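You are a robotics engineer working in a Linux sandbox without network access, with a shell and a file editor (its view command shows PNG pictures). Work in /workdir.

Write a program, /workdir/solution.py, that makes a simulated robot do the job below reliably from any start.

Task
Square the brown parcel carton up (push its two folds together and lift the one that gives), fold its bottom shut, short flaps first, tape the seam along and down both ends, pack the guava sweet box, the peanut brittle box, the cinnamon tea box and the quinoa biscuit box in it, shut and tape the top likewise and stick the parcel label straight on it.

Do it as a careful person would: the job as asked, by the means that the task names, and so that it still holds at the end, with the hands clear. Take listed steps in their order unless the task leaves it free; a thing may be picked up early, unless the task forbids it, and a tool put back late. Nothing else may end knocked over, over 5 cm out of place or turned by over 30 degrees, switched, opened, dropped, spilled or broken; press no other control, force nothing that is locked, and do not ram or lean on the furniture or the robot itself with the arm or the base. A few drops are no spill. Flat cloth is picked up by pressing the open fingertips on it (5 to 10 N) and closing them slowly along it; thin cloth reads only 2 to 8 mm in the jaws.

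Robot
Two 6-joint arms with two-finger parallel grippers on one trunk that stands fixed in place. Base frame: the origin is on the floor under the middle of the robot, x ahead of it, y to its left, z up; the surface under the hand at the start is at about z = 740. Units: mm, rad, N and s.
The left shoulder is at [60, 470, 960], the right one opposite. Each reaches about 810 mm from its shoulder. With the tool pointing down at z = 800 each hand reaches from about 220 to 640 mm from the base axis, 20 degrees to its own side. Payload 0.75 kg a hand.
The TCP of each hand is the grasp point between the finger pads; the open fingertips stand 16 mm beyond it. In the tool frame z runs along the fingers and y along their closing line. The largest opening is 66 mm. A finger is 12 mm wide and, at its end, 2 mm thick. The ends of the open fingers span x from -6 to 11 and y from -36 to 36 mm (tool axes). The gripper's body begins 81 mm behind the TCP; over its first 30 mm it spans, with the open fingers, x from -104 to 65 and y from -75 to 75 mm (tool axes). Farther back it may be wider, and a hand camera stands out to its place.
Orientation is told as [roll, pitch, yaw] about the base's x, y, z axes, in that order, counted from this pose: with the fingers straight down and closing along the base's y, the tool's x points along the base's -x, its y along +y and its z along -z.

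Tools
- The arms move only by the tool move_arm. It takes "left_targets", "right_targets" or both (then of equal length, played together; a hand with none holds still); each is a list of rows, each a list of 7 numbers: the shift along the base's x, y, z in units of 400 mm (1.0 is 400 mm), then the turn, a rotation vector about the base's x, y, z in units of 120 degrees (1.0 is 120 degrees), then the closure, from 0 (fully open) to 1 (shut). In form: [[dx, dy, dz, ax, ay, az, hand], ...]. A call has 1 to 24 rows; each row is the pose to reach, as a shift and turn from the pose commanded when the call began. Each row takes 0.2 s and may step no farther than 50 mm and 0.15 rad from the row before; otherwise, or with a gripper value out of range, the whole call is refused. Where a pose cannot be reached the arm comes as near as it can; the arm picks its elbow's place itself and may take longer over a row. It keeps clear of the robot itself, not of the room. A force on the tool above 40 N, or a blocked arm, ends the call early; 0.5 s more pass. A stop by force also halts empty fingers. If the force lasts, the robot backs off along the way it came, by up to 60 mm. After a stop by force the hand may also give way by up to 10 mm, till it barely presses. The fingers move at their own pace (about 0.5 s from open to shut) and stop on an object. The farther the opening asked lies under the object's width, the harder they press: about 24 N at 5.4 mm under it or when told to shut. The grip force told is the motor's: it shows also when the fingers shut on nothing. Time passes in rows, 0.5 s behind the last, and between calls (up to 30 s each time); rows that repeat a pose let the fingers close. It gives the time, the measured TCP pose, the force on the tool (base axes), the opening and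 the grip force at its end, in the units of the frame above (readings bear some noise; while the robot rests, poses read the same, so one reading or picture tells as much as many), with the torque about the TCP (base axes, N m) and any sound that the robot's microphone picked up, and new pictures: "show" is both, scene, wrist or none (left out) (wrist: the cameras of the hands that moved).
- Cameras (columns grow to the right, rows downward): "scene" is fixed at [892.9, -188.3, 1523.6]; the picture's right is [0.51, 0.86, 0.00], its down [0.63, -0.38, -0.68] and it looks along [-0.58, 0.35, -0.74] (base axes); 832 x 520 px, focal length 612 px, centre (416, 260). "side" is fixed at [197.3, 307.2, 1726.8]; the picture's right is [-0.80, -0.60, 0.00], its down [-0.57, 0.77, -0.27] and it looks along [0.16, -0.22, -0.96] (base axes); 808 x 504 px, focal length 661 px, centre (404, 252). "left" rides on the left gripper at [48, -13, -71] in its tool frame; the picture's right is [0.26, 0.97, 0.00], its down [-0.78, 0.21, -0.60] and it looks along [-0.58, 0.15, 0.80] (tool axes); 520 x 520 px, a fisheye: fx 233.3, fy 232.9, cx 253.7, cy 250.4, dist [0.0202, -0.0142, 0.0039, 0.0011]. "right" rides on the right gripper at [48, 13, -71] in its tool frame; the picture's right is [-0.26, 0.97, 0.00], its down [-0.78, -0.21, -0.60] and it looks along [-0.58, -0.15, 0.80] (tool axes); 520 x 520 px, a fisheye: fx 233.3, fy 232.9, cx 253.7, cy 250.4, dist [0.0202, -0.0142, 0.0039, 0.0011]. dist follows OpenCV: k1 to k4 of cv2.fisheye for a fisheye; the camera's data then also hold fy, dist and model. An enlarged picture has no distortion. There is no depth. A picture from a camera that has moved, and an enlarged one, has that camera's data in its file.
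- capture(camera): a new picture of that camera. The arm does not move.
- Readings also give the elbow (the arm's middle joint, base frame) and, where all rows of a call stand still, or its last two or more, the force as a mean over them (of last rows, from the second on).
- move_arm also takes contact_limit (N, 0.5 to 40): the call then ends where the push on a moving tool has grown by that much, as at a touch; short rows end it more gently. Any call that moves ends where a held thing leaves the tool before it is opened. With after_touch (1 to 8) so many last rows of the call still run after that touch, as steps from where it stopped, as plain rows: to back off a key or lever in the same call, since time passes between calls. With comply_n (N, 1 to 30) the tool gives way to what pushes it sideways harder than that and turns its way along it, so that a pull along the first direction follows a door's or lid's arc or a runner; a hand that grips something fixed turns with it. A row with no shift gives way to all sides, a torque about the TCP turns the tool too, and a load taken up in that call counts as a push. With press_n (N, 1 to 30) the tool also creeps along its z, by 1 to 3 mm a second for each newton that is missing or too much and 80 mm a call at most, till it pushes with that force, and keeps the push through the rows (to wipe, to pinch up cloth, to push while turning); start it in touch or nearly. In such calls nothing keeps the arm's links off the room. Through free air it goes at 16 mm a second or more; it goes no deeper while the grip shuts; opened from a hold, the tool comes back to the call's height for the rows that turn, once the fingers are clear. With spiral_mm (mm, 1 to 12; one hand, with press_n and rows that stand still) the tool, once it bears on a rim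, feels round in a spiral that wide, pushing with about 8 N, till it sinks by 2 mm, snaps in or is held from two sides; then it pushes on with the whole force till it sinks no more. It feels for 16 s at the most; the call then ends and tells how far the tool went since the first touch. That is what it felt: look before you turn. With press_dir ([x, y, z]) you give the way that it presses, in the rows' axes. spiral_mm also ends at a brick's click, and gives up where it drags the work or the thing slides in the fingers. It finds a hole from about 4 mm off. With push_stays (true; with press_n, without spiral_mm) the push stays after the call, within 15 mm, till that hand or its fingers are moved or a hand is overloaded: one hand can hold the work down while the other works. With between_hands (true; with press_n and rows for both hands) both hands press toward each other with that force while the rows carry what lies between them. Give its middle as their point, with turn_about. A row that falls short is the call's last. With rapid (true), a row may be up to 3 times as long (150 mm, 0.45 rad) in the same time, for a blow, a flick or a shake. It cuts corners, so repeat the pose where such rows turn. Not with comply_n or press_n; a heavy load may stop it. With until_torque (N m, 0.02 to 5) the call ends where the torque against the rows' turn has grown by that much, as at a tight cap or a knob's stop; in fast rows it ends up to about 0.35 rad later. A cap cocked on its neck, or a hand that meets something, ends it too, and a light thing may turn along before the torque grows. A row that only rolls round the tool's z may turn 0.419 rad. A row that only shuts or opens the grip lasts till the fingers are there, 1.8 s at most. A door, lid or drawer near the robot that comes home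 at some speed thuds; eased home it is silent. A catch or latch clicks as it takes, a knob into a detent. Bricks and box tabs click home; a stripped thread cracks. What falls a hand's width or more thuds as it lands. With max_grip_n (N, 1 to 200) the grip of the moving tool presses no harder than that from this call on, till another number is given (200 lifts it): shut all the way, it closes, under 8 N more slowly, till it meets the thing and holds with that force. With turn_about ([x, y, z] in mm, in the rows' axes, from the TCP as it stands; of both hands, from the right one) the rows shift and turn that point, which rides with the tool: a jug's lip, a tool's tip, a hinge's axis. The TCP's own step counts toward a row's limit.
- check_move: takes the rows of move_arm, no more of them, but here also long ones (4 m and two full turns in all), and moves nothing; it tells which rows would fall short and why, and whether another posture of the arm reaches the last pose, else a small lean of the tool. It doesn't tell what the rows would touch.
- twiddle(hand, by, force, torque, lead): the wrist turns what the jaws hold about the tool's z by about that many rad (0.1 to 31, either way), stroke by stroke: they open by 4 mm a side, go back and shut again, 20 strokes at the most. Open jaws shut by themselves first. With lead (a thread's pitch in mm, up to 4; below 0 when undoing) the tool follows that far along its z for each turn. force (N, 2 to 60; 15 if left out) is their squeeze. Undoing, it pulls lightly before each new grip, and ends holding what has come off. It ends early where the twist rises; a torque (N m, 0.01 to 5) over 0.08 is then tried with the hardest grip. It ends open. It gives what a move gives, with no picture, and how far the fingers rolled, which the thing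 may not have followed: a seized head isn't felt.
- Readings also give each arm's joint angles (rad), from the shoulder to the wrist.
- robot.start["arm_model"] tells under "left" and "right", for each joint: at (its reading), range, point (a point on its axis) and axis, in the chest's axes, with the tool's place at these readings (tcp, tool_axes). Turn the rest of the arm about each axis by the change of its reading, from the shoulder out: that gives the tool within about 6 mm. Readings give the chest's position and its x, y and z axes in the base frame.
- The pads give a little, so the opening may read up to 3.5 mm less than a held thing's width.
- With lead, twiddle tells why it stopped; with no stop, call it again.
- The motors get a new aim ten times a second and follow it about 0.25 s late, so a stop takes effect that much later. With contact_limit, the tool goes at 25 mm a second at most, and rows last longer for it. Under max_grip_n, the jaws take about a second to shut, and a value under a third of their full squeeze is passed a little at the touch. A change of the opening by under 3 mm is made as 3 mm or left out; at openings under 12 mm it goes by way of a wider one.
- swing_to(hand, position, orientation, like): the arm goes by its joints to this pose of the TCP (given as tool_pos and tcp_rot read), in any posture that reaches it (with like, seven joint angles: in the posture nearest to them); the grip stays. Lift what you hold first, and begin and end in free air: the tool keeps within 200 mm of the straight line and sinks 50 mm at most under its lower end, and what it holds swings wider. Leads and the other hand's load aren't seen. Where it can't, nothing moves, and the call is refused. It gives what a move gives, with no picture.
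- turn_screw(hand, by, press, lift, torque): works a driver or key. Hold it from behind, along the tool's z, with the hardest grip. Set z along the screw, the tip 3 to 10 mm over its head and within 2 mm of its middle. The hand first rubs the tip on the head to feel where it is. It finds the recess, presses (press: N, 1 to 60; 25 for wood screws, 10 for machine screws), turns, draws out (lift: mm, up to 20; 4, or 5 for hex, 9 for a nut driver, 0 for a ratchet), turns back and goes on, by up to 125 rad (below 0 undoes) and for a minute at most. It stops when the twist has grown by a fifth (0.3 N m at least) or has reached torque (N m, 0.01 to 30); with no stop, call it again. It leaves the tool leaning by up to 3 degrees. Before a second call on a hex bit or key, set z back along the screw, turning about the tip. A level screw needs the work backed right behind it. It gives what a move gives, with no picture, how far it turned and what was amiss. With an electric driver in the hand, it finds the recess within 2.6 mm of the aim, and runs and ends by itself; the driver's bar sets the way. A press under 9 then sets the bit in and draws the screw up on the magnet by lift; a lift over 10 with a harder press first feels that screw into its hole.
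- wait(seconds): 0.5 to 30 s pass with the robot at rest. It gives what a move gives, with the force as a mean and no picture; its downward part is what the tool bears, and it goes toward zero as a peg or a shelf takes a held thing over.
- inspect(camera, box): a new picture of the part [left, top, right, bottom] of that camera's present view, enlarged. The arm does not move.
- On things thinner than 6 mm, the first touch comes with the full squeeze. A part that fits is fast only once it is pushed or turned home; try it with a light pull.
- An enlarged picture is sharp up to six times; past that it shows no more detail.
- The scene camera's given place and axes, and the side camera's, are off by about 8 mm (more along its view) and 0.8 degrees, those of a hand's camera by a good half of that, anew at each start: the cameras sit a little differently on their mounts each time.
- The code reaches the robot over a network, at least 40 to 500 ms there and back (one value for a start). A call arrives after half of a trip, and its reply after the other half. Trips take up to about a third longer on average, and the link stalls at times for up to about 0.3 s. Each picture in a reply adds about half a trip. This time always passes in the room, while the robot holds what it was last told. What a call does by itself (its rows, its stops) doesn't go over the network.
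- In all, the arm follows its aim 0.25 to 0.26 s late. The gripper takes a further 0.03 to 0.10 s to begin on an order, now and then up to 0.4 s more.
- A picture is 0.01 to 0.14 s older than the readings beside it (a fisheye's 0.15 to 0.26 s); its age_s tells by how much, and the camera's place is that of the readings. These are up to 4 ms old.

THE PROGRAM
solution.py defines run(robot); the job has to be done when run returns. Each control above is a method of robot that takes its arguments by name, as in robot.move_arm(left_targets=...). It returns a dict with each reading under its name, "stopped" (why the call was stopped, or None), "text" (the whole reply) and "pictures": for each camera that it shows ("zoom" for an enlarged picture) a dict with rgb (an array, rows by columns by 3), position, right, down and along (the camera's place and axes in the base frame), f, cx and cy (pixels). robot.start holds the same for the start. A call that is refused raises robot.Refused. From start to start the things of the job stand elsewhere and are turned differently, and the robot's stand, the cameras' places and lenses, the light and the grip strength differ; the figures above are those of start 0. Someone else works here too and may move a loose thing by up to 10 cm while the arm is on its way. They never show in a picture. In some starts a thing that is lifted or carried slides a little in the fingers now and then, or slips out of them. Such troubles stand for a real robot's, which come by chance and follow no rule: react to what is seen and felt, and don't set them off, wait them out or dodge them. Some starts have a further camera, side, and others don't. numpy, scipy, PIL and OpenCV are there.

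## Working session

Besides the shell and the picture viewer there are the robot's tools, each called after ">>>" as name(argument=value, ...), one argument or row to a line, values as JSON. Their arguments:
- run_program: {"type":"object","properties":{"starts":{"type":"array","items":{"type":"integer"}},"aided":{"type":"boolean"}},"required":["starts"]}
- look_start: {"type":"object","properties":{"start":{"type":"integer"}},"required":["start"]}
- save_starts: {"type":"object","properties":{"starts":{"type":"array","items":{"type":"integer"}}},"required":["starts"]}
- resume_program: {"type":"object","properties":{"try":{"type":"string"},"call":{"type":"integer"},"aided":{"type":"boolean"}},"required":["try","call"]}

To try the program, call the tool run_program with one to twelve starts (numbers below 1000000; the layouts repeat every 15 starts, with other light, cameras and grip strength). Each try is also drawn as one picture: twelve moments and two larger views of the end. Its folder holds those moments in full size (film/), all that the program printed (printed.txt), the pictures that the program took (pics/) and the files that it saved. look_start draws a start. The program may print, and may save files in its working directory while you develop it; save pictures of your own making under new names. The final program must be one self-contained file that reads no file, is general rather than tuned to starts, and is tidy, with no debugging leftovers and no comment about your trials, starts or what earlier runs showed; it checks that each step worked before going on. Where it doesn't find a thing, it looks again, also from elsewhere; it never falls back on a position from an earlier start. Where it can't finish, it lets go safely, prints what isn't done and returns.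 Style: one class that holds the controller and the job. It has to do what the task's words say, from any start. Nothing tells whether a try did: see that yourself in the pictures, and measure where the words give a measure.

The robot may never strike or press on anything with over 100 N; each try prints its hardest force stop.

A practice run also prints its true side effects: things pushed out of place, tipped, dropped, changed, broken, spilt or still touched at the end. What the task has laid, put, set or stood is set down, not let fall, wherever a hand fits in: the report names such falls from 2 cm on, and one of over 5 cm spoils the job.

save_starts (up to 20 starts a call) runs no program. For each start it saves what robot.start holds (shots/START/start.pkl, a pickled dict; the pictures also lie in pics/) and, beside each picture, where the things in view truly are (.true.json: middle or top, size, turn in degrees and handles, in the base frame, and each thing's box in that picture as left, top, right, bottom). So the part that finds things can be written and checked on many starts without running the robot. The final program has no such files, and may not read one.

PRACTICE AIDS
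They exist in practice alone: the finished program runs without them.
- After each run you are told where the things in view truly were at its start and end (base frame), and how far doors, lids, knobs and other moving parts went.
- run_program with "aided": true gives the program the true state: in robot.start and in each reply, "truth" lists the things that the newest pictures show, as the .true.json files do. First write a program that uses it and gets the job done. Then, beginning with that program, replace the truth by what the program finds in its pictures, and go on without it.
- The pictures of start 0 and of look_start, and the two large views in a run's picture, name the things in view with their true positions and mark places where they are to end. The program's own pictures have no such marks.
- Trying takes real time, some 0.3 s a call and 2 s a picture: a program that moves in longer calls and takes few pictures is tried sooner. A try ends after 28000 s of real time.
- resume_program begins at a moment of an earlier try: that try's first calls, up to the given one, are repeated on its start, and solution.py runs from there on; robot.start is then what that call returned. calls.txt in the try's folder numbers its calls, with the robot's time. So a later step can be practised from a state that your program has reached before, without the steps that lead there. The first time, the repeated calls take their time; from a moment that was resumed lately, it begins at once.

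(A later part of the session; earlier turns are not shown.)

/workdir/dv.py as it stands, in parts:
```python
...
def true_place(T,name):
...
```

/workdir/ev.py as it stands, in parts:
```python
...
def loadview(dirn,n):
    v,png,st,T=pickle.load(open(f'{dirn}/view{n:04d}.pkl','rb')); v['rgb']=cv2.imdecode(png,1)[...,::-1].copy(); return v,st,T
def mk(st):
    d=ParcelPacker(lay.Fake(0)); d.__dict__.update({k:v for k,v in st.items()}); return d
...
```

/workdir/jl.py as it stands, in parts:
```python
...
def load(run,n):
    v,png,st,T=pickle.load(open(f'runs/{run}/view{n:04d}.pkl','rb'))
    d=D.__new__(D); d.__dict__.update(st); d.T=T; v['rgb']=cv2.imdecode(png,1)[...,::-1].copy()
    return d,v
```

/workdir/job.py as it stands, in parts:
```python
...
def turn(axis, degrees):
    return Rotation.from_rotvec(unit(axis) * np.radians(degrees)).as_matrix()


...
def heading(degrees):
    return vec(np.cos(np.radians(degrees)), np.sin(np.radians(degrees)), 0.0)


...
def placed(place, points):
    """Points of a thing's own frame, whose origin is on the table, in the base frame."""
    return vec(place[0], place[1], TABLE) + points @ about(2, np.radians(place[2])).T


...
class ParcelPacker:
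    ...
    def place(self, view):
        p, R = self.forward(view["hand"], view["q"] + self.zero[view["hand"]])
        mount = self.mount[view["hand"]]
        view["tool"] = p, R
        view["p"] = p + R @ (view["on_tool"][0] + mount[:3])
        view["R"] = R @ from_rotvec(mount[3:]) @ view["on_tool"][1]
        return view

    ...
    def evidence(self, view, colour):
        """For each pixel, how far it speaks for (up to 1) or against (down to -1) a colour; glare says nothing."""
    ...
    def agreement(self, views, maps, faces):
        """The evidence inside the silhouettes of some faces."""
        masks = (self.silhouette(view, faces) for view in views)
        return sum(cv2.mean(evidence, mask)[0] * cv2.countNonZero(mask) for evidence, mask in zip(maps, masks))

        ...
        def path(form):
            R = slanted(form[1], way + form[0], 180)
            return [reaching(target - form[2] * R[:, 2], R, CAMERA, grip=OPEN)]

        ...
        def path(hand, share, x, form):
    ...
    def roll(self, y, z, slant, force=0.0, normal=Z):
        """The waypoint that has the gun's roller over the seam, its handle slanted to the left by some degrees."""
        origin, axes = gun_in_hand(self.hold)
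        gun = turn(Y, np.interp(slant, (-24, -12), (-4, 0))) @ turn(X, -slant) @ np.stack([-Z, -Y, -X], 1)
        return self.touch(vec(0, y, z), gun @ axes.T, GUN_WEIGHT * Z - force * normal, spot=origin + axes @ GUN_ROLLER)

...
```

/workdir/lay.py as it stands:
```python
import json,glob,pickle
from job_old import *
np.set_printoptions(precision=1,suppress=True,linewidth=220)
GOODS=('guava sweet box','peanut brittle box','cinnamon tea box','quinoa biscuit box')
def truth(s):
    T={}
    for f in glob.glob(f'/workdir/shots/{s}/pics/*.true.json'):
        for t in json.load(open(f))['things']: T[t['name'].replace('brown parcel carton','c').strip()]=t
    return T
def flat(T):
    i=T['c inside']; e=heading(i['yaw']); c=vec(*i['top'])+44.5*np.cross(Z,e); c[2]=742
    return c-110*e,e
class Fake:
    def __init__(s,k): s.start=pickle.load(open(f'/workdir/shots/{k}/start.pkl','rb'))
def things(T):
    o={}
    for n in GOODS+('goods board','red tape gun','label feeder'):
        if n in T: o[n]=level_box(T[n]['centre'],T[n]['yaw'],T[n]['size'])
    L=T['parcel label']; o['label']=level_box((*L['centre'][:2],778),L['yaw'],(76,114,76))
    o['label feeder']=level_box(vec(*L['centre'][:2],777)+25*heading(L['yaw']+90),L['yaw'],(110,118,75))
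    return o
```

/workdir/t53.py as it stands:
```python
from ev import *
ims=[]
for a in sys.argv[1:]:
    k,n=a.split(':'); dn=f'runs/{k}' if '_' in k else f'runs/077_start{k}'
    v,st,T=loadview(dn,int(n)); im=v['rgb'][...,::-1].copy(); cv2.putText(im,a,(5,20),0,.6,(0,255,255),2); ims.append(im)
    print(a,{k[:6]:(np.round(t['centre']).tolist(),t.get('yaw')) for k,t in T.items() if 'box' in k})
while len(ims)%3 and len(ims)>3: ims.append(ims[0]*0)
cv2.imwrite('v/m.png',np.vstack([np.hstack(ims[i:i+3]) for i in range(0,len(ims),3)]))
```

```bash
cd /workdir; for k in 43 44 53 46 47 51; do echo "--- $k"; grep -n -E "gun|TROUBLE|== (7|8|19|20) |Error|!!" runs/083_start$k/log.txt | cut -c1-170 | head -24; done
```

```text
--- 43
3:  30   surv gun 0 [438.8 520.   11.2] moved [-1.2 20.  11.2] err  q84 s96 
29: 185 == 7 tape the bottom t=450/637
31: 191   loca gun 0 [436.8 521.   11.1] moved [-2.   1.  -0.1] err [-2.2  0.6 -0.9] q81 s85 
43:    self.take_gun()
45:  File "/workdir/job.py", line 1424, in take_gun
46:    self.turn_gun_over()
48:  File "/workdir/job.py", line 1390, in turn_gun_over
49:    place, home = self.places["gun"], self.gun_home[0]
51:TypeError: 'NoneType' object is not subscriptable
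--- 44
3:  30   surv gun 0 [388.8 546.    3.5] moved [-51.2  46.    3.5] err  q89 s97 
31: 182 == 7 tape the bottom t=413/604
33: 188   loca gun 0 [385.5 546.5   4.9] moved [-3.2  0.5  1.4] err [-2.4 -2.5  0.9] q85 s90 
45:    self.take_gun()
47:  File "/workdir/job.py", line 1424, in take_gun
48:    self.turn_gun_over()
50:  File "/workdir/job.py", line 1390, in turn_gun_over
51:    place, home = self.places["gun"], self.gun_home[0]
53:TypeError: 'NoneType' object is not subscriptable
--- 53
3:  30   surv gun 0 [452. 515.  14.] moved [12. 15. 14.] err  q88 s96 
32: 199 == 7 tape the bottom t=434/635
34: 205   loca gun 0 [447.  515.   14.5] moved [-5.   0.   0.5] err [-4.2 -1.6  0.5] q76 s88 
46:    self.take_gun()
48:  File "/workdir/job.py", line 1424, in take_gun
49:    self.turn_gun_over()
51:  File "/workdir/job.py", line 1390, in turn_gun_over
52:    place, home = self.places["gun"], self.gun_home[0]
54:TypeError: 'NoneType' object is not subscriptable
--- 46
3:  30   surv gun 0 [392.8 602.8   7.5] moved [-47.2 102.8   7.5] err  q92 s96 
38: 220 == 7 tape the bottom t=576/779
40: 226   loca gun 0 [391.2 602.2   7.6] moved [-1.5 -0.5  0.1] err [-1.5  0.1 -0.4] q92 s92 
41: 231   conf gun 0 [390.5 602.2   7.8] moved [-0.8  0.   0.1] err [-2.2  0.1 -0.2] q91 s96 
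55: 293 == 8 put the tape gun back t=764/1011
56: 296   loca gun 0 [395.5 603.    7.5] moved [ 4.2  0.8 -0.1] err [-2.7 -0.6  0.5] q87 s91 
89: 459 TROUBLE the quinoa biscuit box seems to have moved [('<lambda>', 1833), ('pack', 1627), ('hand_over', 1649)]
93: 475 !! stopped in row 5 (right hand): the held thing left the tool; the commanded pose is now the measured one
94: 476 TROUBLE the quinoa biscuit box has slipped from the right hand [('<lambda>', 1833), ('pack', 1627), ('hand_over', 1649)]
111: 604 == 19 tape the top t=1536/1764
113: 610   loca gun 0 [395.  603.    7.4] moved [-0.5  0.  -0.1] err [-3.2 -0.6  0.4] q87 s90 
114: 614   conf gun 0 [393.  604.    7.9] moved [-7.8 -1.   1.5] err [-5.2  0.4  0.9] q66 s73 
115: 628   loca gun 0 [385.2 611.2   9. ] moved [-6.   9.   1.4] err [-7.  34.7  2. ] q86 s93 
116: 630 TROUBLE the tape gun lies upside down [('tape', 1473), ('take_gun', 1426)]
118: 636   loca gun 0 [382.2 616.2   6.2] moved [-5.   5.  -0.1] err [-8.  34.7 -0.8] q85 s92 
119: 640   conf gun 0 [379.2 618.8   6.5] moved [-6.   1.5  0.2] err [-8.5 31.7  0.5] q69 s85 
120: 654   loca gun 0 [390.2 605.    8.2] moved [-1.   2.8  0.6] err [-3.   1.3 -0.8] q84 s92 
121: 659   conf gun 0 [390.8 604.    8.8] moved [ 0.5 -1.   0.5] err [-2.5  0.3 -0.2] q87 s96 
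135: 720 == 20 put the tape gun back t=1845/2136
136: 723   loca gun 0 [390.2 602.2   7. ] moved [-1.   0.  -0.6] err [-4.  -2.3  0. ] q83 s90 
--- 47
3:  30   surv gun 0 [363.8 557.2   0.2] moved [-76.2  57.2   0.2] err  q92 s97 
31: 185 == 7 tape the bottom t=423/642
33: 191   loca gun 0 [363.8 557.2   0.2] moved [0. 0. 0.] err [-0.1 -1.2 -0.8] q85 s89 
34: 196   conf gun 0 [362.8 558.2   0.6] moved [-1.   1.   0.4] err [-1.1 -0.2 -0.4] q92 s96 
48: 257 == 8 put the tape gun back t=589/844
49: 260   loca gun 0 [363.5 556.    1.4] moved [-0.2 -1.2  1.1] err [-2.  -2.   1.4] q80 s90 
50: 264   loca gun 0 [364.2 558.    0.2] moved [-9.2 -1.  -1.4] err [-1.2  0.   0.2] q86 s92 
51: 268   conf gun 0 [365.8 557.2   0. ] moved [-6.2 -0.8  0. ] err [ 0.2 -0.8  0. ] q83 s87 
52: 277 !! stopped in row 12 (left hand): the force on the tool passed its limit at 43 N (the readings are from after the stop); the commanded pose is now the measured on
53: 277 TROUBLE a move was cut short (stopped in row 12 (left hand): the force on the tool passed its limit at 43 N (the readings are from after the stop); the commanded 
54: 282 !! stopped in row 12 (left hand): the force on the tool passed its limit at 41 N (the readings are from after the stop); the commanded pose is now the measured on
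55: 282 TROUBLE a move was cut short (stopped in row 12 (left hand): the force on the tool passed its limit at 41 N (the readings are from after the stop); the commanded 
56: 293   loca gun 0 [367.8 564.2  -0.2] moved [ 4.   7.  -0.5] err [-3.5 33.7  0.8] q84 s91 
57: 297   loca gun 0 [369.  567.2  -0.5] moved [-3.5  2.   0.2] err [-1.2 33.7  0.5] q89 s86 
58: 301   conf gun 0 [367.  571.2  -0.8] moved [-4.5  3.  -0.2] err [-3.2 33.7  0.2] q73 s92 
59: 315   loca gun 0 [367.2 557.2   1.2] moved [3.5 0.  1. ] err [-0.6 -0.2  0.2] q85 s89 
60: 317 TROUBLE the tape gun lies upside down [('gun_back', 1445), ('take_gun', 1426)]
61: 319   loca gun 0 [368.  557.2   1.8] moved [-5.   0.   0.4] err [ 0.2 -0.2  0.8] q88 s92 
62: 323   loca gun 0 [367.  557.5   1.2] moved [-6.   0.  -0.5] err [-0.8  0.   0.2] q87 s92 
63: 327   conf gun 0 [367.  557.5   2. ] moved [-4.   0.  -1.4] err [-0.8  0.   1. ] q81 s89 
64: 341   loca gun 0 [366.2 564.2   0.4] moved [2.5 7.  0.1] err [-2.2 33.2  0.4] q87 s88 
65: 343 TROUBLE the tape gun lies upside down [('gun_back', 1445), ('take_gun', 1426)]
66: 345   loca gun 0 [364.  567.2  -0.2] moved [-7.   1.   0.4] err [-3.5 33.2 -0.2] q82 s92 
67: 349   loca gun 0 [363.2 568.2  -0.1] moved [-5.  1.  1.] err [-3.2 34.2 -0.1] q85 s91 
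--- 51
3:  30   surv gun 0 [376.5 563.    3.4] moved [-63.5  63.    3.4] err  q90 s96 
31: 179 == 7 tape the bottom t=395/614
33: 185   loca gun 0 [375.8 562.    4.4] moved [-0.8 -1.   1. ] err [-3.8 -0.5  1.4] q89 s91 
34: 190   conf gun 0 [377.2 563.    3.8] moved [ 1.5  1.  -0.6] err [-2.3  0.5  0.8] q92 s96 
48: 251 == 8 put the tape gun back t=562/832
49: 254   loca gun 0 [375.8 560.    3.5] moved [ 0.  -2.  -0.9] err [-5.8 -1.5  0.5] q85 s89 
50: 258   loca gun 0 [377.  562.    3.4] moved [-5.   0.  -0.1] err [-4.5  0.5  0.4] q87 s91 
51: 262   conf gun 0 [378.8 562.5   4.8] moved [-1.8  0.5  1. ] err [-2.8  1.   1.8] q76 s88 
52: 276   loca gun 0 [380.8 569.    5.4] moved [5. 7. 1.] err [-8.1 34.   1.4] q86 s92 
53: 278 TROUBLE the tape gun lies upside down [('gun_back', 1445), ('take_gun', 1426)]
54: 280   loca gun 0 [380.8 571.2   4.5] moved [-5.  -0.8  1.1] err [-7.8 33.8  1.5] q82 s93 
55: 284   loca gun 0 [381.  572.2   3.4] moved [-3.8  1.  -0.1] err [-7.5 34.8  0.4] q86 s94 
56: 288   conf gun 0 [377.  572.    5.1] moved [-6.  -0.2  2.5] err [-11.5  34.5   2.1] q66 s70 
57: 302   loca gun 0 [377.8 563.2   4.8] moved [2.  1.2 0.4] err [-3.6  0.7 -0.2] q86 s90 
58: 304 TROUBLE the tape gun lies upside down [('gun_back', 1445), ('take_gun', 1426)]
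59: 306   loca gun 0 [376.2 563.2   4.4] moved [-6.   0.  -0.4] err [-5.1  0.7 -0.6] q83 s91 
110: 630 == 19 tape the top t=1438/1745
112: 636   loca gun 0 [376.2 561.8   5.5] moved [ 0.  -1.5  1.1] err [-5.1 -0.8  0.5] q83 s91 
113: 640   conf gun 0 [378.5 563.5   4.8] moved [-3.  -0.5 -0.6] err [-2.8  1.  -0.2] q81 s86 
114: 654   loca gun 0 [376.  567.5   5.1] moved [0.2 5.5 0.8] err [-8.9 34.5  1.1] q87 s90 
115: 656 TROUBLE the tape gun lies upside down [('tape', 1473), ('take_gun', 1426)]
117: 662   loca gun 0 [374.5 573.5   3.4] moved [-3.   6.   0.2] err [-8.  33.   0.4] q84 s93 
118: 666   conf gun 0 [370.2 576.5   4. ] moved [-8.2  2.5  1.2] err [-11.3  34.    1. ] q72 s80 
119: 680   loca gun 0 [375.8 562.    3.8] moved [ 0.   0.  -0.6] err [-3.1 -0.  -0.2] q82 s91 
```

```bash
cd /workdir; ls runs/083_start43/view01[89]* runs/083_start46/view06[0-6]* | tr '\n' ' '; python3 t53.py 083_start43:193 083_start44:190 083_start53:207 083_start46:612 083_start46:630 083_start47:317 2>&1 | cut -c1-100
```

```text
runs/083_start43/view0184.pkl runs/083_start43/view0185.pkl runs/083_start43/view0188.pkl runs/083_start43/view0189.pkl runs/083_start43/view0191.pkl runs/083_start43/view0193.pkl runs/083_start46/view0603.pkl runs/083_start46/view0604.pkl runs/083_start46/view0607.pkl runs/083_start46/view0608.pkl runs/083_start46/view0610.pkl runs/083_start46/view0612.pkl runs/083_start46/view0614.pkl runs/083_start46/view0628.pkl runs/083_start46/view0630.pkl runs/083_start46/view0633.pkl runs/083_start46/view0634.pkl runs/083_start46/view0636.pkl runs/083_start46/view0638.pkl runs/083_start46/view0640.pkl runs/083_start46/view0654.pkl runs/083_start46/view0656.pkl runs/083_start46/view0659.pkl runs/083_start46/view0665.pkl 083_start43:193 {'guava ': ([447.0, -311.0, 768.0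], 88.0), 'peanut': ([451.0, -199.0, 766.0], 88.0),
083_start44:190 {'guava ': ([429.0, -196.0, 768.0], 95.0), 'peanut': ([419.0, -84.0, 766.0], 95.0), 
083_start53:207 {'guava ': ([429.0, -81.0, 768.0], -111.0), 'peanut': ([389.0, -186.0, 766.0], -111.
083_start46:612 {'guava ': ([469.0, 303.0, 766.0], -104.0), 'peanut': ([439.0, 194.0, 765.0], 82.0),
083_start46:630 {'guava ': ([469.0, 303.0, 766.0], -104.0), 'peanut': ([439.0, 194.0, 765.0], 82.0),
083_start47:317 {'guava ': ([353.0, -47.0, 768.0], -91.0), 'peanut': ([352.0, -159.0, 766.0], -91.0)
```

View /workdir/v/m.png

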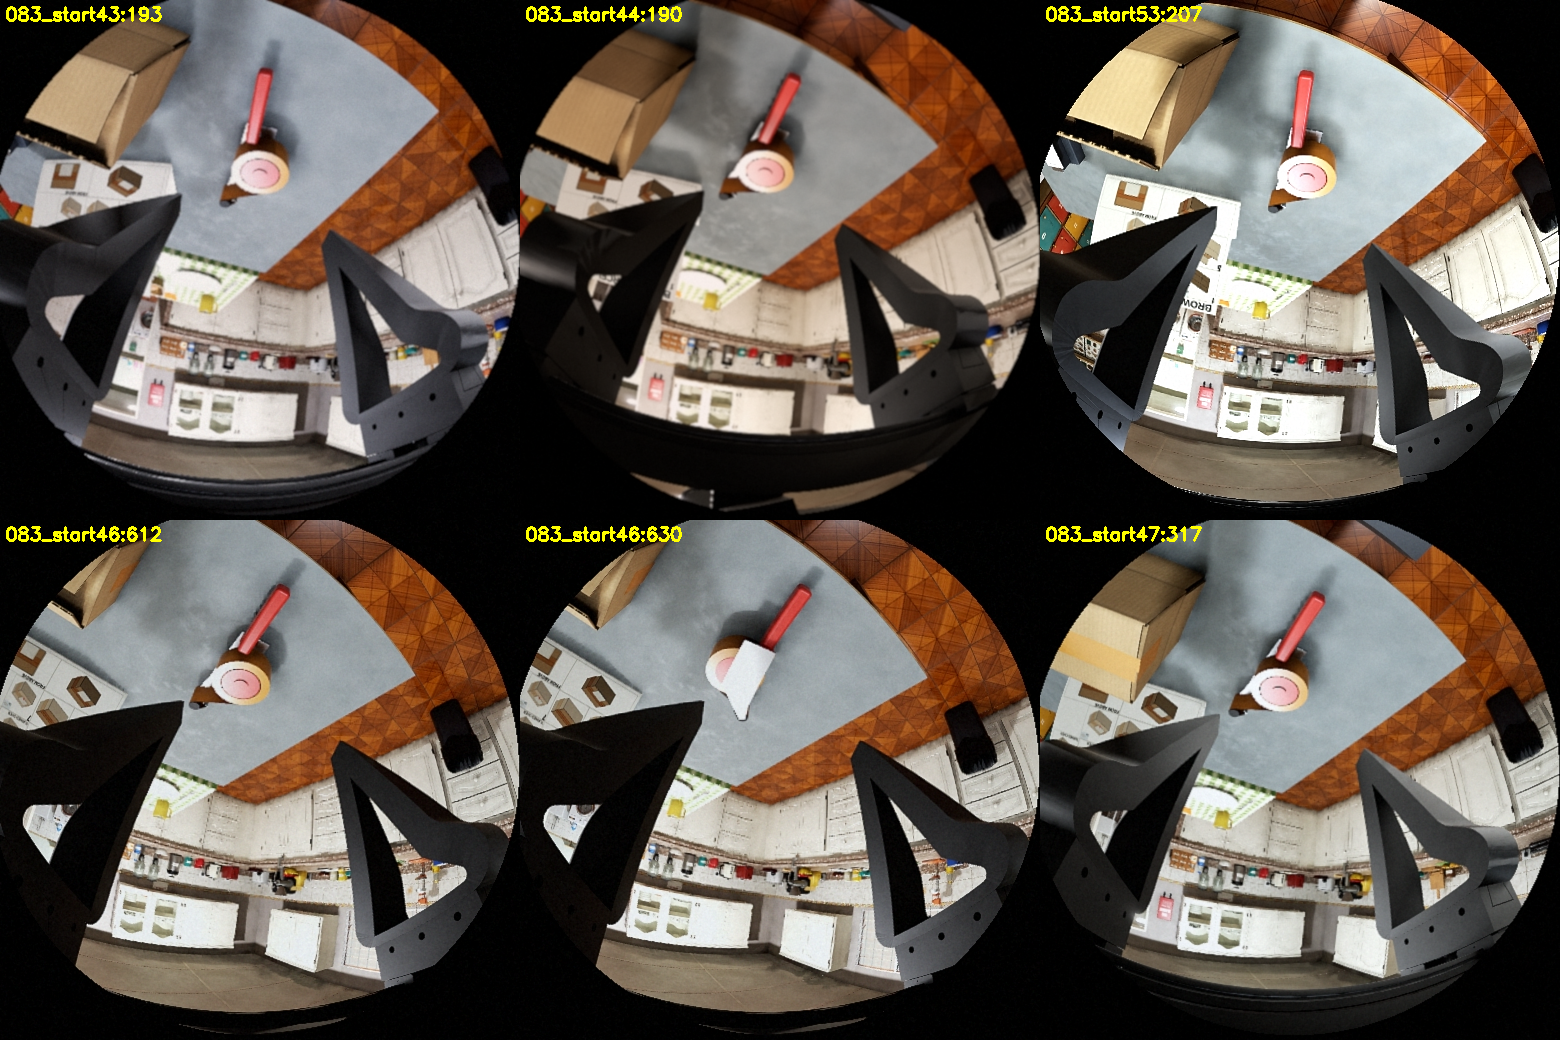

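```bash
cd /workdir; cat > t56.py <<'EOF'
from ev import *
import re
def crescent(y0,r=52):
    ring=np.maximum(np.array([GUN_HUB+r*heading(d) for d in range(0,360,15)]),vec(0,y0,0))
    return ring
cases=[]
for dn in sorted(glob.glob('runs/07[89]_*')+glob.glob('runs/08*_*')):
    for f in sorted(glob.glob(dn+'/find*gu.pkl')):
        name,ns,shapes,radius,st,T,who=pickle.load(open(f,'rb'))
        if who!='locate': continue
        n=ns[-1]
        for m in (n+2,n+3,n+1):
            if os.path.exists(f'{dn}/view{m:04d}.pkl') and not glob.glob(f'{dn}/find{m:04d}*'): cases.append((dn,m)); break
print(len(cases))
for dn,m in cases:
    v,st,T=loadview(dn,m); d=mk(st); v=d.place(v); t=true_place(T,'gun')
    if t is None or v['hand']!='left': continue
    P=d.places['gun']; e=turn(Z,-P[2])@((P-t)*vec(1,1,0)); g=T['red tape gun']
    c=turn(Z,-P[2])@(vec(*g['centre'])-placed(P,0*Z))
    truth=(0 if c[0]>0 else 1)+2*(c[1]*np.sign(c[0])<0)
    out=[]
    for col,y0 in (((15,35,0.12),30),((0,20,0.12),30)):
        ev=d.evidence(v,col); ring=crescent(y0)
        sc=[]
        for over in (1,-1):
            for end in (1,-1):
                F=placed(P,np.array([ring-z*Z for z in (0,15,30,45)])*vec(end,end*over,1))
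                sc.append(d.agreement([v],[ev],F)/max(1,d.agreement([v],[np.abs(ev)],F)+50))
        sc=np.array(sc); o=np.delete(sc,truth).max()
        out.append('%5.2f %5.2f %s'%(sc[truth],o,'ok ' if sc[truth]>o else 'BAD'))
    print(dn[5:],m,truth,*out,'z',g['centre'][2])
EOF
python3 t56.py > v/t56.txt 2>&1; wc -l v/t56.txt; grep -c BAD v/t56.txt; sort -k4,4n v/t56.txt | head -12; echo; sort -k5,5nr v/t56.txt | head -8
```

```text
41 v/t56.txt
19
113
083_start51 282 2  0.46 -0.64 ok  -0.80 -0.76 BAD z 769.0
079_start37 354 3  0.53 -0.78 ok   0.06 -0.94 ok  z 767.0
080_start37 418 0  0.54  0.97 BAD -0.23 -0.94 ok  z 789.0
080_start37 388 0  0.60  0.97 BAD -0.23 -0.94 ok  z 789.0
079_start37 364 2  0.64 -0.64 ok  -0.46 -0.90 ok  z 767.0
080_start37 413 0  0.65  0.97 BAD -0.24 -0.94 ok  z 789.0
080_start37 403 0  0.68  0.97 BAD -0.23 -0.93 ok  z 789.0
079_start37 374 2  0.70 -0.63 ok  -0.41 -0.91 ok  z 767.0
079_start37 379 2  0.70 -0.64 ok  -0.42 -0.91 ok  z 767.0
080_start37 393 0  0.72  0.97 BAD -0.21 -0.94 ok  z 789.0
080_start37 383 0  0.75  0.97 BAD -0.21 -0.95 ok  z 789.0

080_start37 358 0  0.86  0.97 BAD -0.19 -0.95 ok  z 789.0
080_start37 363 0  0.91  0.97 BAD -0.21 -0.95 ok  z 789.0
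080_start37 368 0  0.81  0.97 BAD -0.22 -0.95 ok  z 789.0
080_start37 373 0  0.82  0.97 BAD -0.22 -0.95 ok  z 789.0
080_start37 378 0  0.79  0.97 BAD -0.21 -0.94 ok  z 789.0
080_start37 383 0  0.75  0.97 BAD -0.21 -0.95 ok  z 789.0
080_start37 388 0  0.60  0.97 BAD -0.23 -0.94 ok  z 789.0
080_start37 393 0  0.72  0.97 BAD -0.21 -0.94 ok  z 789.0
```

```bash
cd /workdir; grep -v 080_ v/t56.txt | awk '{print $1,$2,$3,$4,$5,$6}' | paste - - ; python3 t53.py 080_start37:358 079_start37:354 079_start37:364 >/dev/null
```

```text
113     	079_start37 334 0 0.95 -0.38 ok
079_start37 354 3 0.53 -0.78 ok	079_start37 359 3 0.86 -0.59 ok
079_start37 364 2 0.64 -0.64 ok	079_start37 369 2 0.84 -0.63 ok
079_start37 374 2 0.70 -0.63 ok	079_start37 379 2 0.70 -0.64 ok
083_start46 612 0 0.96 0.18 ok	083_start46 630 2 0.84 0.39 ok
083_start46 638 2 0.90 0.41 ok	083_start46 656 0 0.96 0.29 ok
083_start47 262 0 0.95 -0.29 ok	083_start47 266 0 0.95 -0.33 ok
083_start47 295 2 0.92 -0.41 ok	083_start47 299 2 0.93 -0.43 ok
083_start47 317 0 0.95 -0.38 ok	083_start47 321 0 0.94 -0.38 ok
083_start47 325 0 0.95 -0.37 ok	083_start47 343 2 0.90 -0.36 ok
083_start47 347 2 0.92 -0.33 ok	083_start47 351 2 0.88 -0.31 ok
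083_start47 727 0 0.92 0.96 BAD	083_start51 278 2 0.77 -0.62 ok
083_start51 282 2 0.46 -0.64 ok	083_start51 286 2 0.81 -0.44 ok
```

View /workdir/v/m.png

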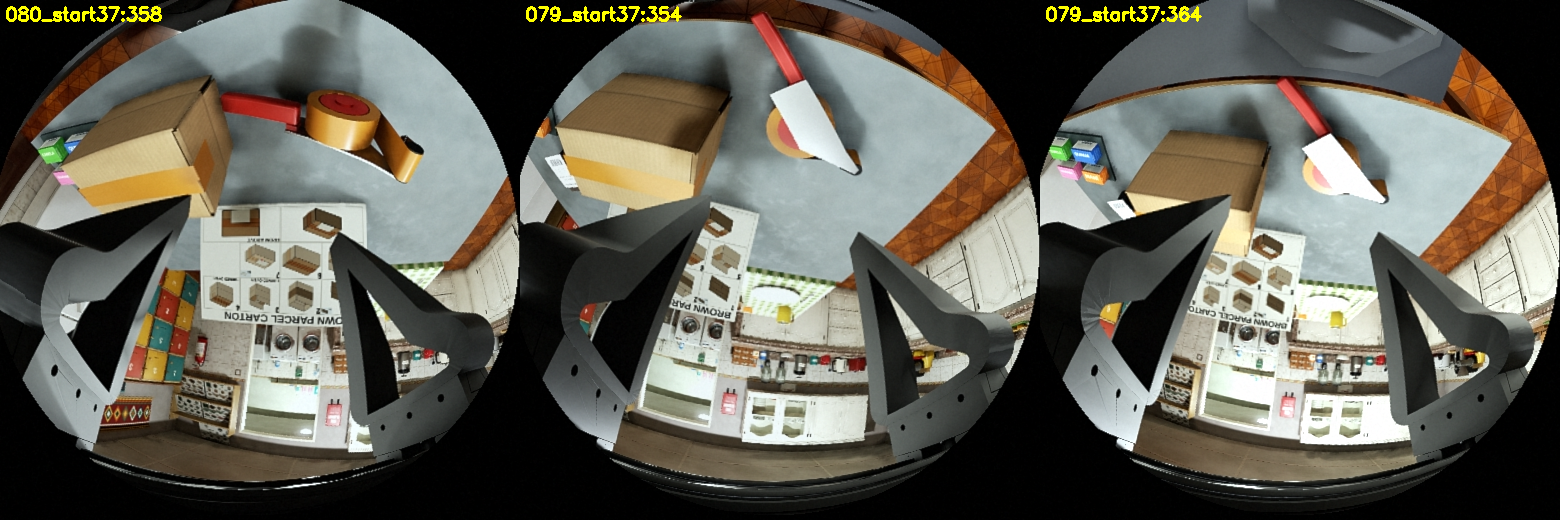

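```bash
cd /workdir; python3 - <<'EOF'
from ev import *
v,st,T=loadview('runs/083_start43',193); print(v['hand'],list(T)[:40], true_place(T,'gun'))
print(glob.glob('runs/083_start43/find019*'))
EOF
tail -3 v/t56.txt
```

```text
left ['c', 'guava sweet box', 'c inside', 'peanut brittle box', 'cinnamon tea box', 'quinoa biscuit box', 'parcel label', 'c right bottom flap', 'c right wall', 'c front bottom flap', 'c back bottom flap', 'c left bottom flap', 'c left wall', 'c right top flap', 'c back wall', 'c front top flap'] None
['runs/083_start43/find0191gu.pkl']
083_start51 278 2  0.77 -0.62 ok  -0.67 -0.73 ok  z 769.0
083_start51 282 2  0.46 -0.64 ok  -0.80 -0.76 BAD z 769.0
083_start51 286 2  0.81 -0.44 ok  -0.64 -0.65 ok  z 769.0
```

```bash
cd /workdir; cat > t56.py <<'EOF'
from ev import *
cases=[]
for dn in sorted(glob.glob('runs/07[89]_*')+glob.glob('runs/08*_*')):
    for f in sorted(glob.glob(dn+'/find*gu.pkl')):
        name,ns,shapes,radius,st,T,who=pickle.load(open(f,'rb'))
        if who!='locate': continue
        n=ns[-1]
        for m in (n+2,n+3,n+1):
            if os.path.exists(f'{dn}/view{m:04d}.pkl') and not glob.glob(f'{dn}/find{m:04d}*'): cases.append((dn,m,T)); break
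ring=np.maximum(np.array([GUN_HUB+52*heading(d) for d in range(0,360,15)]),vec(0,32,0))
for dn,m,T0 in cases:
    v,st,T=loadview(dn,m); d=mk(st); v=d.place(v); T={**T0,**T}; t=true_place(T,'gun')
    if t is None or v['hand']!='left': print('skip',dn,m); continue
    P=d.places['gun']; g=T['red tape gun']
    c=turn(Z,-P[2])@(vec(*g['centre'])-placed(P,0*Z))
    truth=(0 if c[0]>0 else 1)+2*(c[1]*np.sign(c[0])<0)
    out=[]
    for col in ((15,35,0.12),(12,30,0.12)):
        ev=d.evidence(v,col); sc=[]
        for over in (1,-1):
            for end in (1,-1):
                F=placed(P,np.array([ring-z*Z for z in (0,10)])*vec(end,end*over,1))
                sc.append(d.agreement([v],[ev],F)/(d.agreement([v],[np.abs(ev)],F)+50))
        sc=np.array(sc); sc=sc-np.roll(sc,2); o=np.delete(sc,truth).max()
        out.append('%5.2f %5.2f %s'%(sc[truth],o,'ok ' if sc[truth]>o else 'BAD'))
    print(dn[5:],m,truth,*out,'z',g['centre'][2])
EOF
python3 t56.py > v/t56.txt 2>&1; wc -l v/t56.txt; grep -c skip v/t56.txt; grep -c BAD v/t56.txt; grep -v skip v/t56.txt | sort -k4,4n | head -14; echo; grep -v skip v/t56.txt | sort -k5,5nr | head -8
```

```text
113 v/t56.txt
4
6
083_start47 719 0 -0.08  0.59 BAD -0.08  0.59 BAD z 769.0
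083_start47 759 0 -0.06  0.54 BAD -0.06  0.54 BAD z 769.0
083_start47 727 0 -0.05  0.59 BAD -0.05  0.59 BAD z 769.0
083_start47 735 0 -0.04  0.52 BAD -0.04  0.53 BAD z 769.0
083_start47 751 0 -0.03  0.47 BAD -0.04  0.47 BAD z 769.0
083_start47 743 0 -0.02  0.58 BAD -0.02  0.58 BAD z 769.0
083_start51 282 2  0.92  0.32 ok   0.91  0.32 ok  z 769.0
083_start52 656 0  0.92  0.24 ok   0.74  0.24 ok  z 769.0
083_start52 660 1  1.09  0.28 ok   0.81  0.28 ok  z 769.0
079_start37 379 2  1.38  0.36 ok   1.37  0.36 ok  z 767.0
083_start51 278 2  1.38  0.34 ok   1.38  0.34 ok  z 769.0
083_start52 263 0  1.39  0.05 ok   0.99  0.05 ok  z 769.0
079_start37 354 3  1.40  0.02 ok   1.42  0.02 ok  z 767.0
079_start37 364 2  1.44  0.38 ok   1.29  0.38 ok  z 767.0

080_start37 358 0  1.93  1.76 ok   1.93  1.76 ok  z 789.0
080_start37 363 0  1.93  1.63 ok   1.93  1.63 ok  z 789.0
080_start37 373 0  1.93  1.61 ok   1.93  1.61 ok  z 789.0
080_start37 383 0  1.91  1.59 ok   1.91  1.59 ok  z 789.0
080_start37 423 0  1.93  1.57 ok   1.93  1.57 ok  z 789.0
080_start37 368 0  1.93  1.56 ok   1.93  1.56 ok  z 789.0
080_start37 378 0  1.93  1.54 ok   1.93  1.54 ok  z 789.0
080_start37 403 0  1.86  1.51 ok   1.85  1.49 ok  z 789.0
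```

```bash
cd /workdir; python3 t53.py 083_start47:719 083_start52:656 083_start51:282 >/dev/null; grep -n -E "gun|TROUBLE|== (19|20) " runs/083_start47/log.txt | cut -c1-170 | sed -n 40,62p; grep -E "^ *(27[5-9]|28[0-9]) " runs/083_start47/moves.txt | cut -c1-150
```

```text
143: 741   loca gun 0 [315.8 376.7  -0.1] moved [-0.2  0.  -0.6] err [-1.   0.2 -1.1] q84 s93 
144: 743 TROUBLE the left hand has no room for its next move [('tape', 1473), ('take_gun', 1428), ('choose', 637)]
146: 749   loca gun 0 [314.3 376.7   0.5] moved [-1.5  0.   0.6] err [-2.5  0.2 -0.5] q83 s93 
147: 751 TROUBLE the left hand has no room for its next move [('tape', 1473), ('take_gun', 1428), ('choose', 637)]
149: 757   loca gun 0 [316.6 376.7   0.5] moved [2.2 0.  0. ] err [-0.2  0.2 -0.5] q86 s92 
150: 759 TROUBLE the left hand has no room for its next move [('tape', 1473), ('take_gun', 1428), ('choose', 637)]
275 put_back 1774 | l [-47.  294.5  84.1] lag [-0.9  0.7  1. ] F [ 1.1 -0.4  0.9] w 21.7 
276 put_back 1774 | l [-130.7  282.1 -100.3] lag [-0.2 -0.2  1.9] F [-3.8 -1.7 -1.3] w 22.0 
277 put_back 1775 | l [-127.9  284.8 -151.1] lag [0. 0. 0.] F [ 0.5 -0.3  3.6] w 21.7 
279 travel 701 | l [-76.5 290.2 145.8] lag [-0.8  0.5 -1.2] F [-4.3 -2.1 -7.8] w 21.7 
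280 put_back 1774 | l [-43.7 293.9  86.8] lag [2.3 0.2 3.6] F [-0.1 -0.   1.9] w 21.7 
281 put_back 1774 | l [-127.2  284.4  -99.1] lag [3.1 2.1 3.1] F [-4.  -0.2 -0.2] w 22.0 
282 put_back 1775 | l [-128.   284.5 -153.1] lag [0. 0. 0.] F [-1.8 -1.4  6.2] w 21.7 
284 travel 701 | l [-77.5 290.7 145.8] lag [-1.7  1.  -1.2] F [ 0.5 -0.1 -6.8] w 21.7 
285 put_back 1774 | l [-44.6 293.6  84.8] lag [ 1.4 -0.1  1.6] F [ 0.5 -0.  -0.9] w 21.7 
286 put_back 1774 | l [-126.7  282.6  -99.5] lag [3.5 0.3 2.7] F [-4.5 -1.7 -0.4] w 22.0 
287 put_back 1775 | l [-126.2  285.  -153.7] lag [6.5 3.  9.2] F [-13.3  -5.4  32.3] w 21.7 
288 release 1757 | l [-130.   283.  -162.6] lag [3.1 1.2 0.4] F [-2.1 -0.4  1.8] w 45.6 
289 put_back 1777 | l [-127.6  281.5 -103. ] lag [ 2.8 -0.8 -0.8] F [ 3.6  1.1 -2.9] w 45.6 
```

View /workdir/v/m.png

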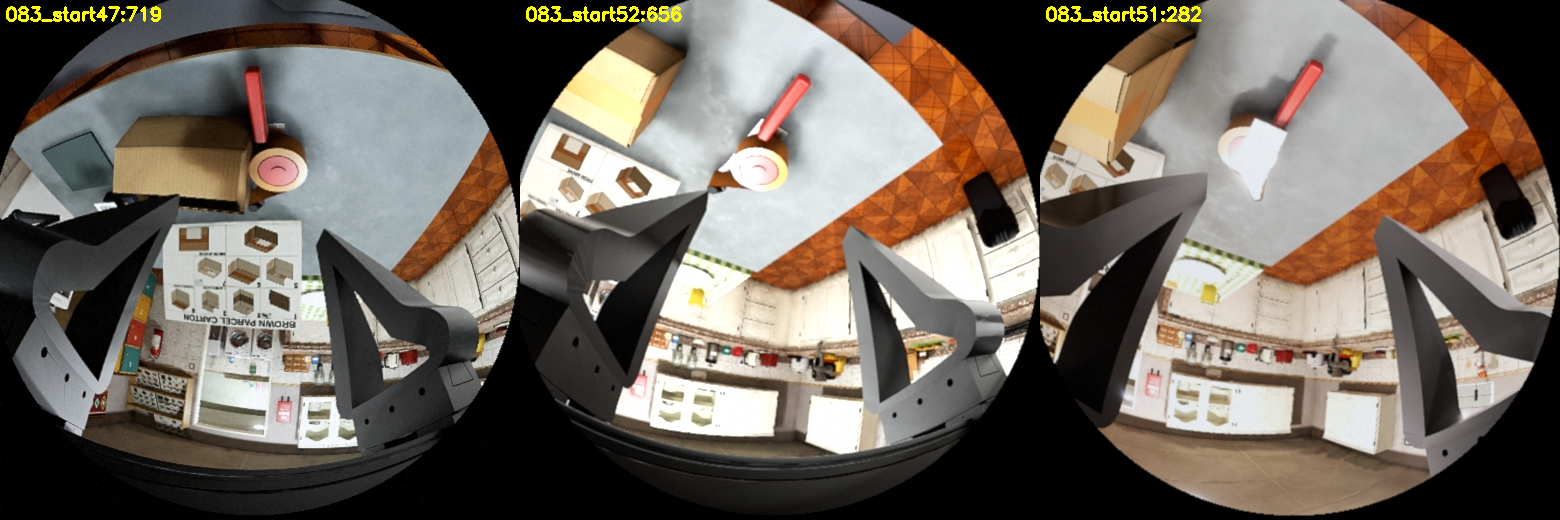

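```bash
cd /workdir; cat > t56.py <<'EOF'
from ev import *
cases=[]
for dn in sorted(glob.glob('runs/07[89]_*')+glob.glob('runs/08*_*')):
    for f in sorted(glob.glob(dn+'/find*gu.pkl')):
        name,ns,shapes,radius,st,T,who=pickle.load(open(f,'rb'))
        if who!='locate': continue
        n=ns[-1]
        for m in (n+2,n+3,n+1):
            if os.path.exists(f'{dn}/view{m:04d}.pkl') and not glob.glob(f'{dn}/find{m:04d}*'): cases.append((dn,m,T)); break
def disc(r,y0): return np.maximum(np.array([GUN_HUB+r*heading(d) for d in range(0,360,15)]),vec(0,y0,0))[None]
res=[]
for dn,m,T0 in cases:
    v,st,T=loadview(dn,m); d=mk(st); v=d.place(v); T={**T0,**T}; t=true_place(T,'gun')
    if t is None or v['hand']!='left': continue
    P=d.places['gun']; g=T['red tape gun']
    c=turn(Z,-P[2])@(vec(*g['centre'])-placed(P,0*Z))
    truth=(0 if c[0]>0 else 1)+2*(c[1]*np.sign(c[0])<0)
    warm,pink,pink2=d.evidence(v,(15,35,.12)),d.evidence(v,(0,20,.1)),d.evidence(v,(355,20,.08))
    def frac(ev,F): F=placed(P,F); return d.agreement([v],[ev],F)/(d.agreement([v],[np.abs(ev)],F)+50)
    S=[[frac(ev,sh*vec(end,end*over,1)) for over in (1,-1) for end in (1,-1)] for ev,sh in ((warm,disc(52,32)),(pink,disc(36,-99)),(pink2,disc(36,-99)),(pink,disc(36,40)))]
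    res.append((dn[5:],m,truth,np.array(S)))
pickle.dump(res,open('v/t56.pkl','wb'))
EOF
python3 t56.py; python3 - <<'EOF'
import pickle,numpy as np
np.set_printoptions(precision=2,suppress=True,linewidth=200)
R=pickle.load(open('/workdir/v/t56.pkl','rb'))
for nm,f in dict(a=lambda S:S[0]+S[1],b=lambda S:S[0]+S[2],c=lambda S:S[0]+S[3],d=lambda S:S[0]-.5*np.roll(S[0],2)+S[2],e=lambda S:S[0]-np.roll(S[0],2)+S[2],f=lambda S:S[2]).items():
    M=sorted((f(S)[t]-np.delete(f(S),t).max(),n,m,t) for n,m,t,S in R)
    print(nm,[(round(a,2),n[:3]+n[-2:],m,int(t)) for a,n,m,t in M[:6]])
EOF
```

```text
a [(np.float64(-0.31), '08352', 656, 0), (np.float64(0.24), '08037', 423, 0), (np.float64(0.27), '08037', 363, 0), (np.float64(0.34), '08037', 358, 0), (np.float64(0.36), '08037', 373, 0), (np.float64(0.38), '08037', 368, 0)]
b [(np.float64(0.21), '08037', 423, 0), (np.float64(0.23), '08037', 363, 0), (np.float64(0.3), '08037', 358, 0), (np.float64(0.32), '08037', 373, 0), (np.float64(0.35), '08037', 368, 0), (np.float64(0.36), '08037', 378, 0)]
c [(np.float64(-0.9), '08352', 656, 0), (np.float64(-0.02), '08352', 660, 1), (np.float64(0.65), '08342', 312, 0), (np.float64(0.66), '08037', 423, 0), (np.float64(0.72), '08037', 363, 0), (np.float64(0.92), '08351', 282, 2)]
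d [(np.float64(0.39), '08037', 363, 0), (np.float64(0.39), '08037', 358, 0), (np.float64(0.4), '08037', 423, 0), (np.float64(0.49), '08037', 373, 0), (np.float64(0.54), '08037', 368, 0), (np.float64(0.56), '08037', 378, 0)]
e [(np.float64(0.47), '08037', 358, 0), (np.float64(0.54), '08037', 363, 0), (np.float64(0.58), '08037', 423, 0), (np.float64(0.66), '08037', 373, 0), (np.float64(0.73), '08037', 368, 0), (np.float64(0.76), '08037', 378, 0)]
f [(np.float64(0.19), '08037', 423, 0), (np.float64(0.21), '08037', 363, 0), (np.float64(0.28), '08037', 358, 0), (np.float64(0.3), '08037', 373, 0), (np.float64(0.32), '08037', 368, 0), (np.float64(0.35), '08037', 378, 0)]
```

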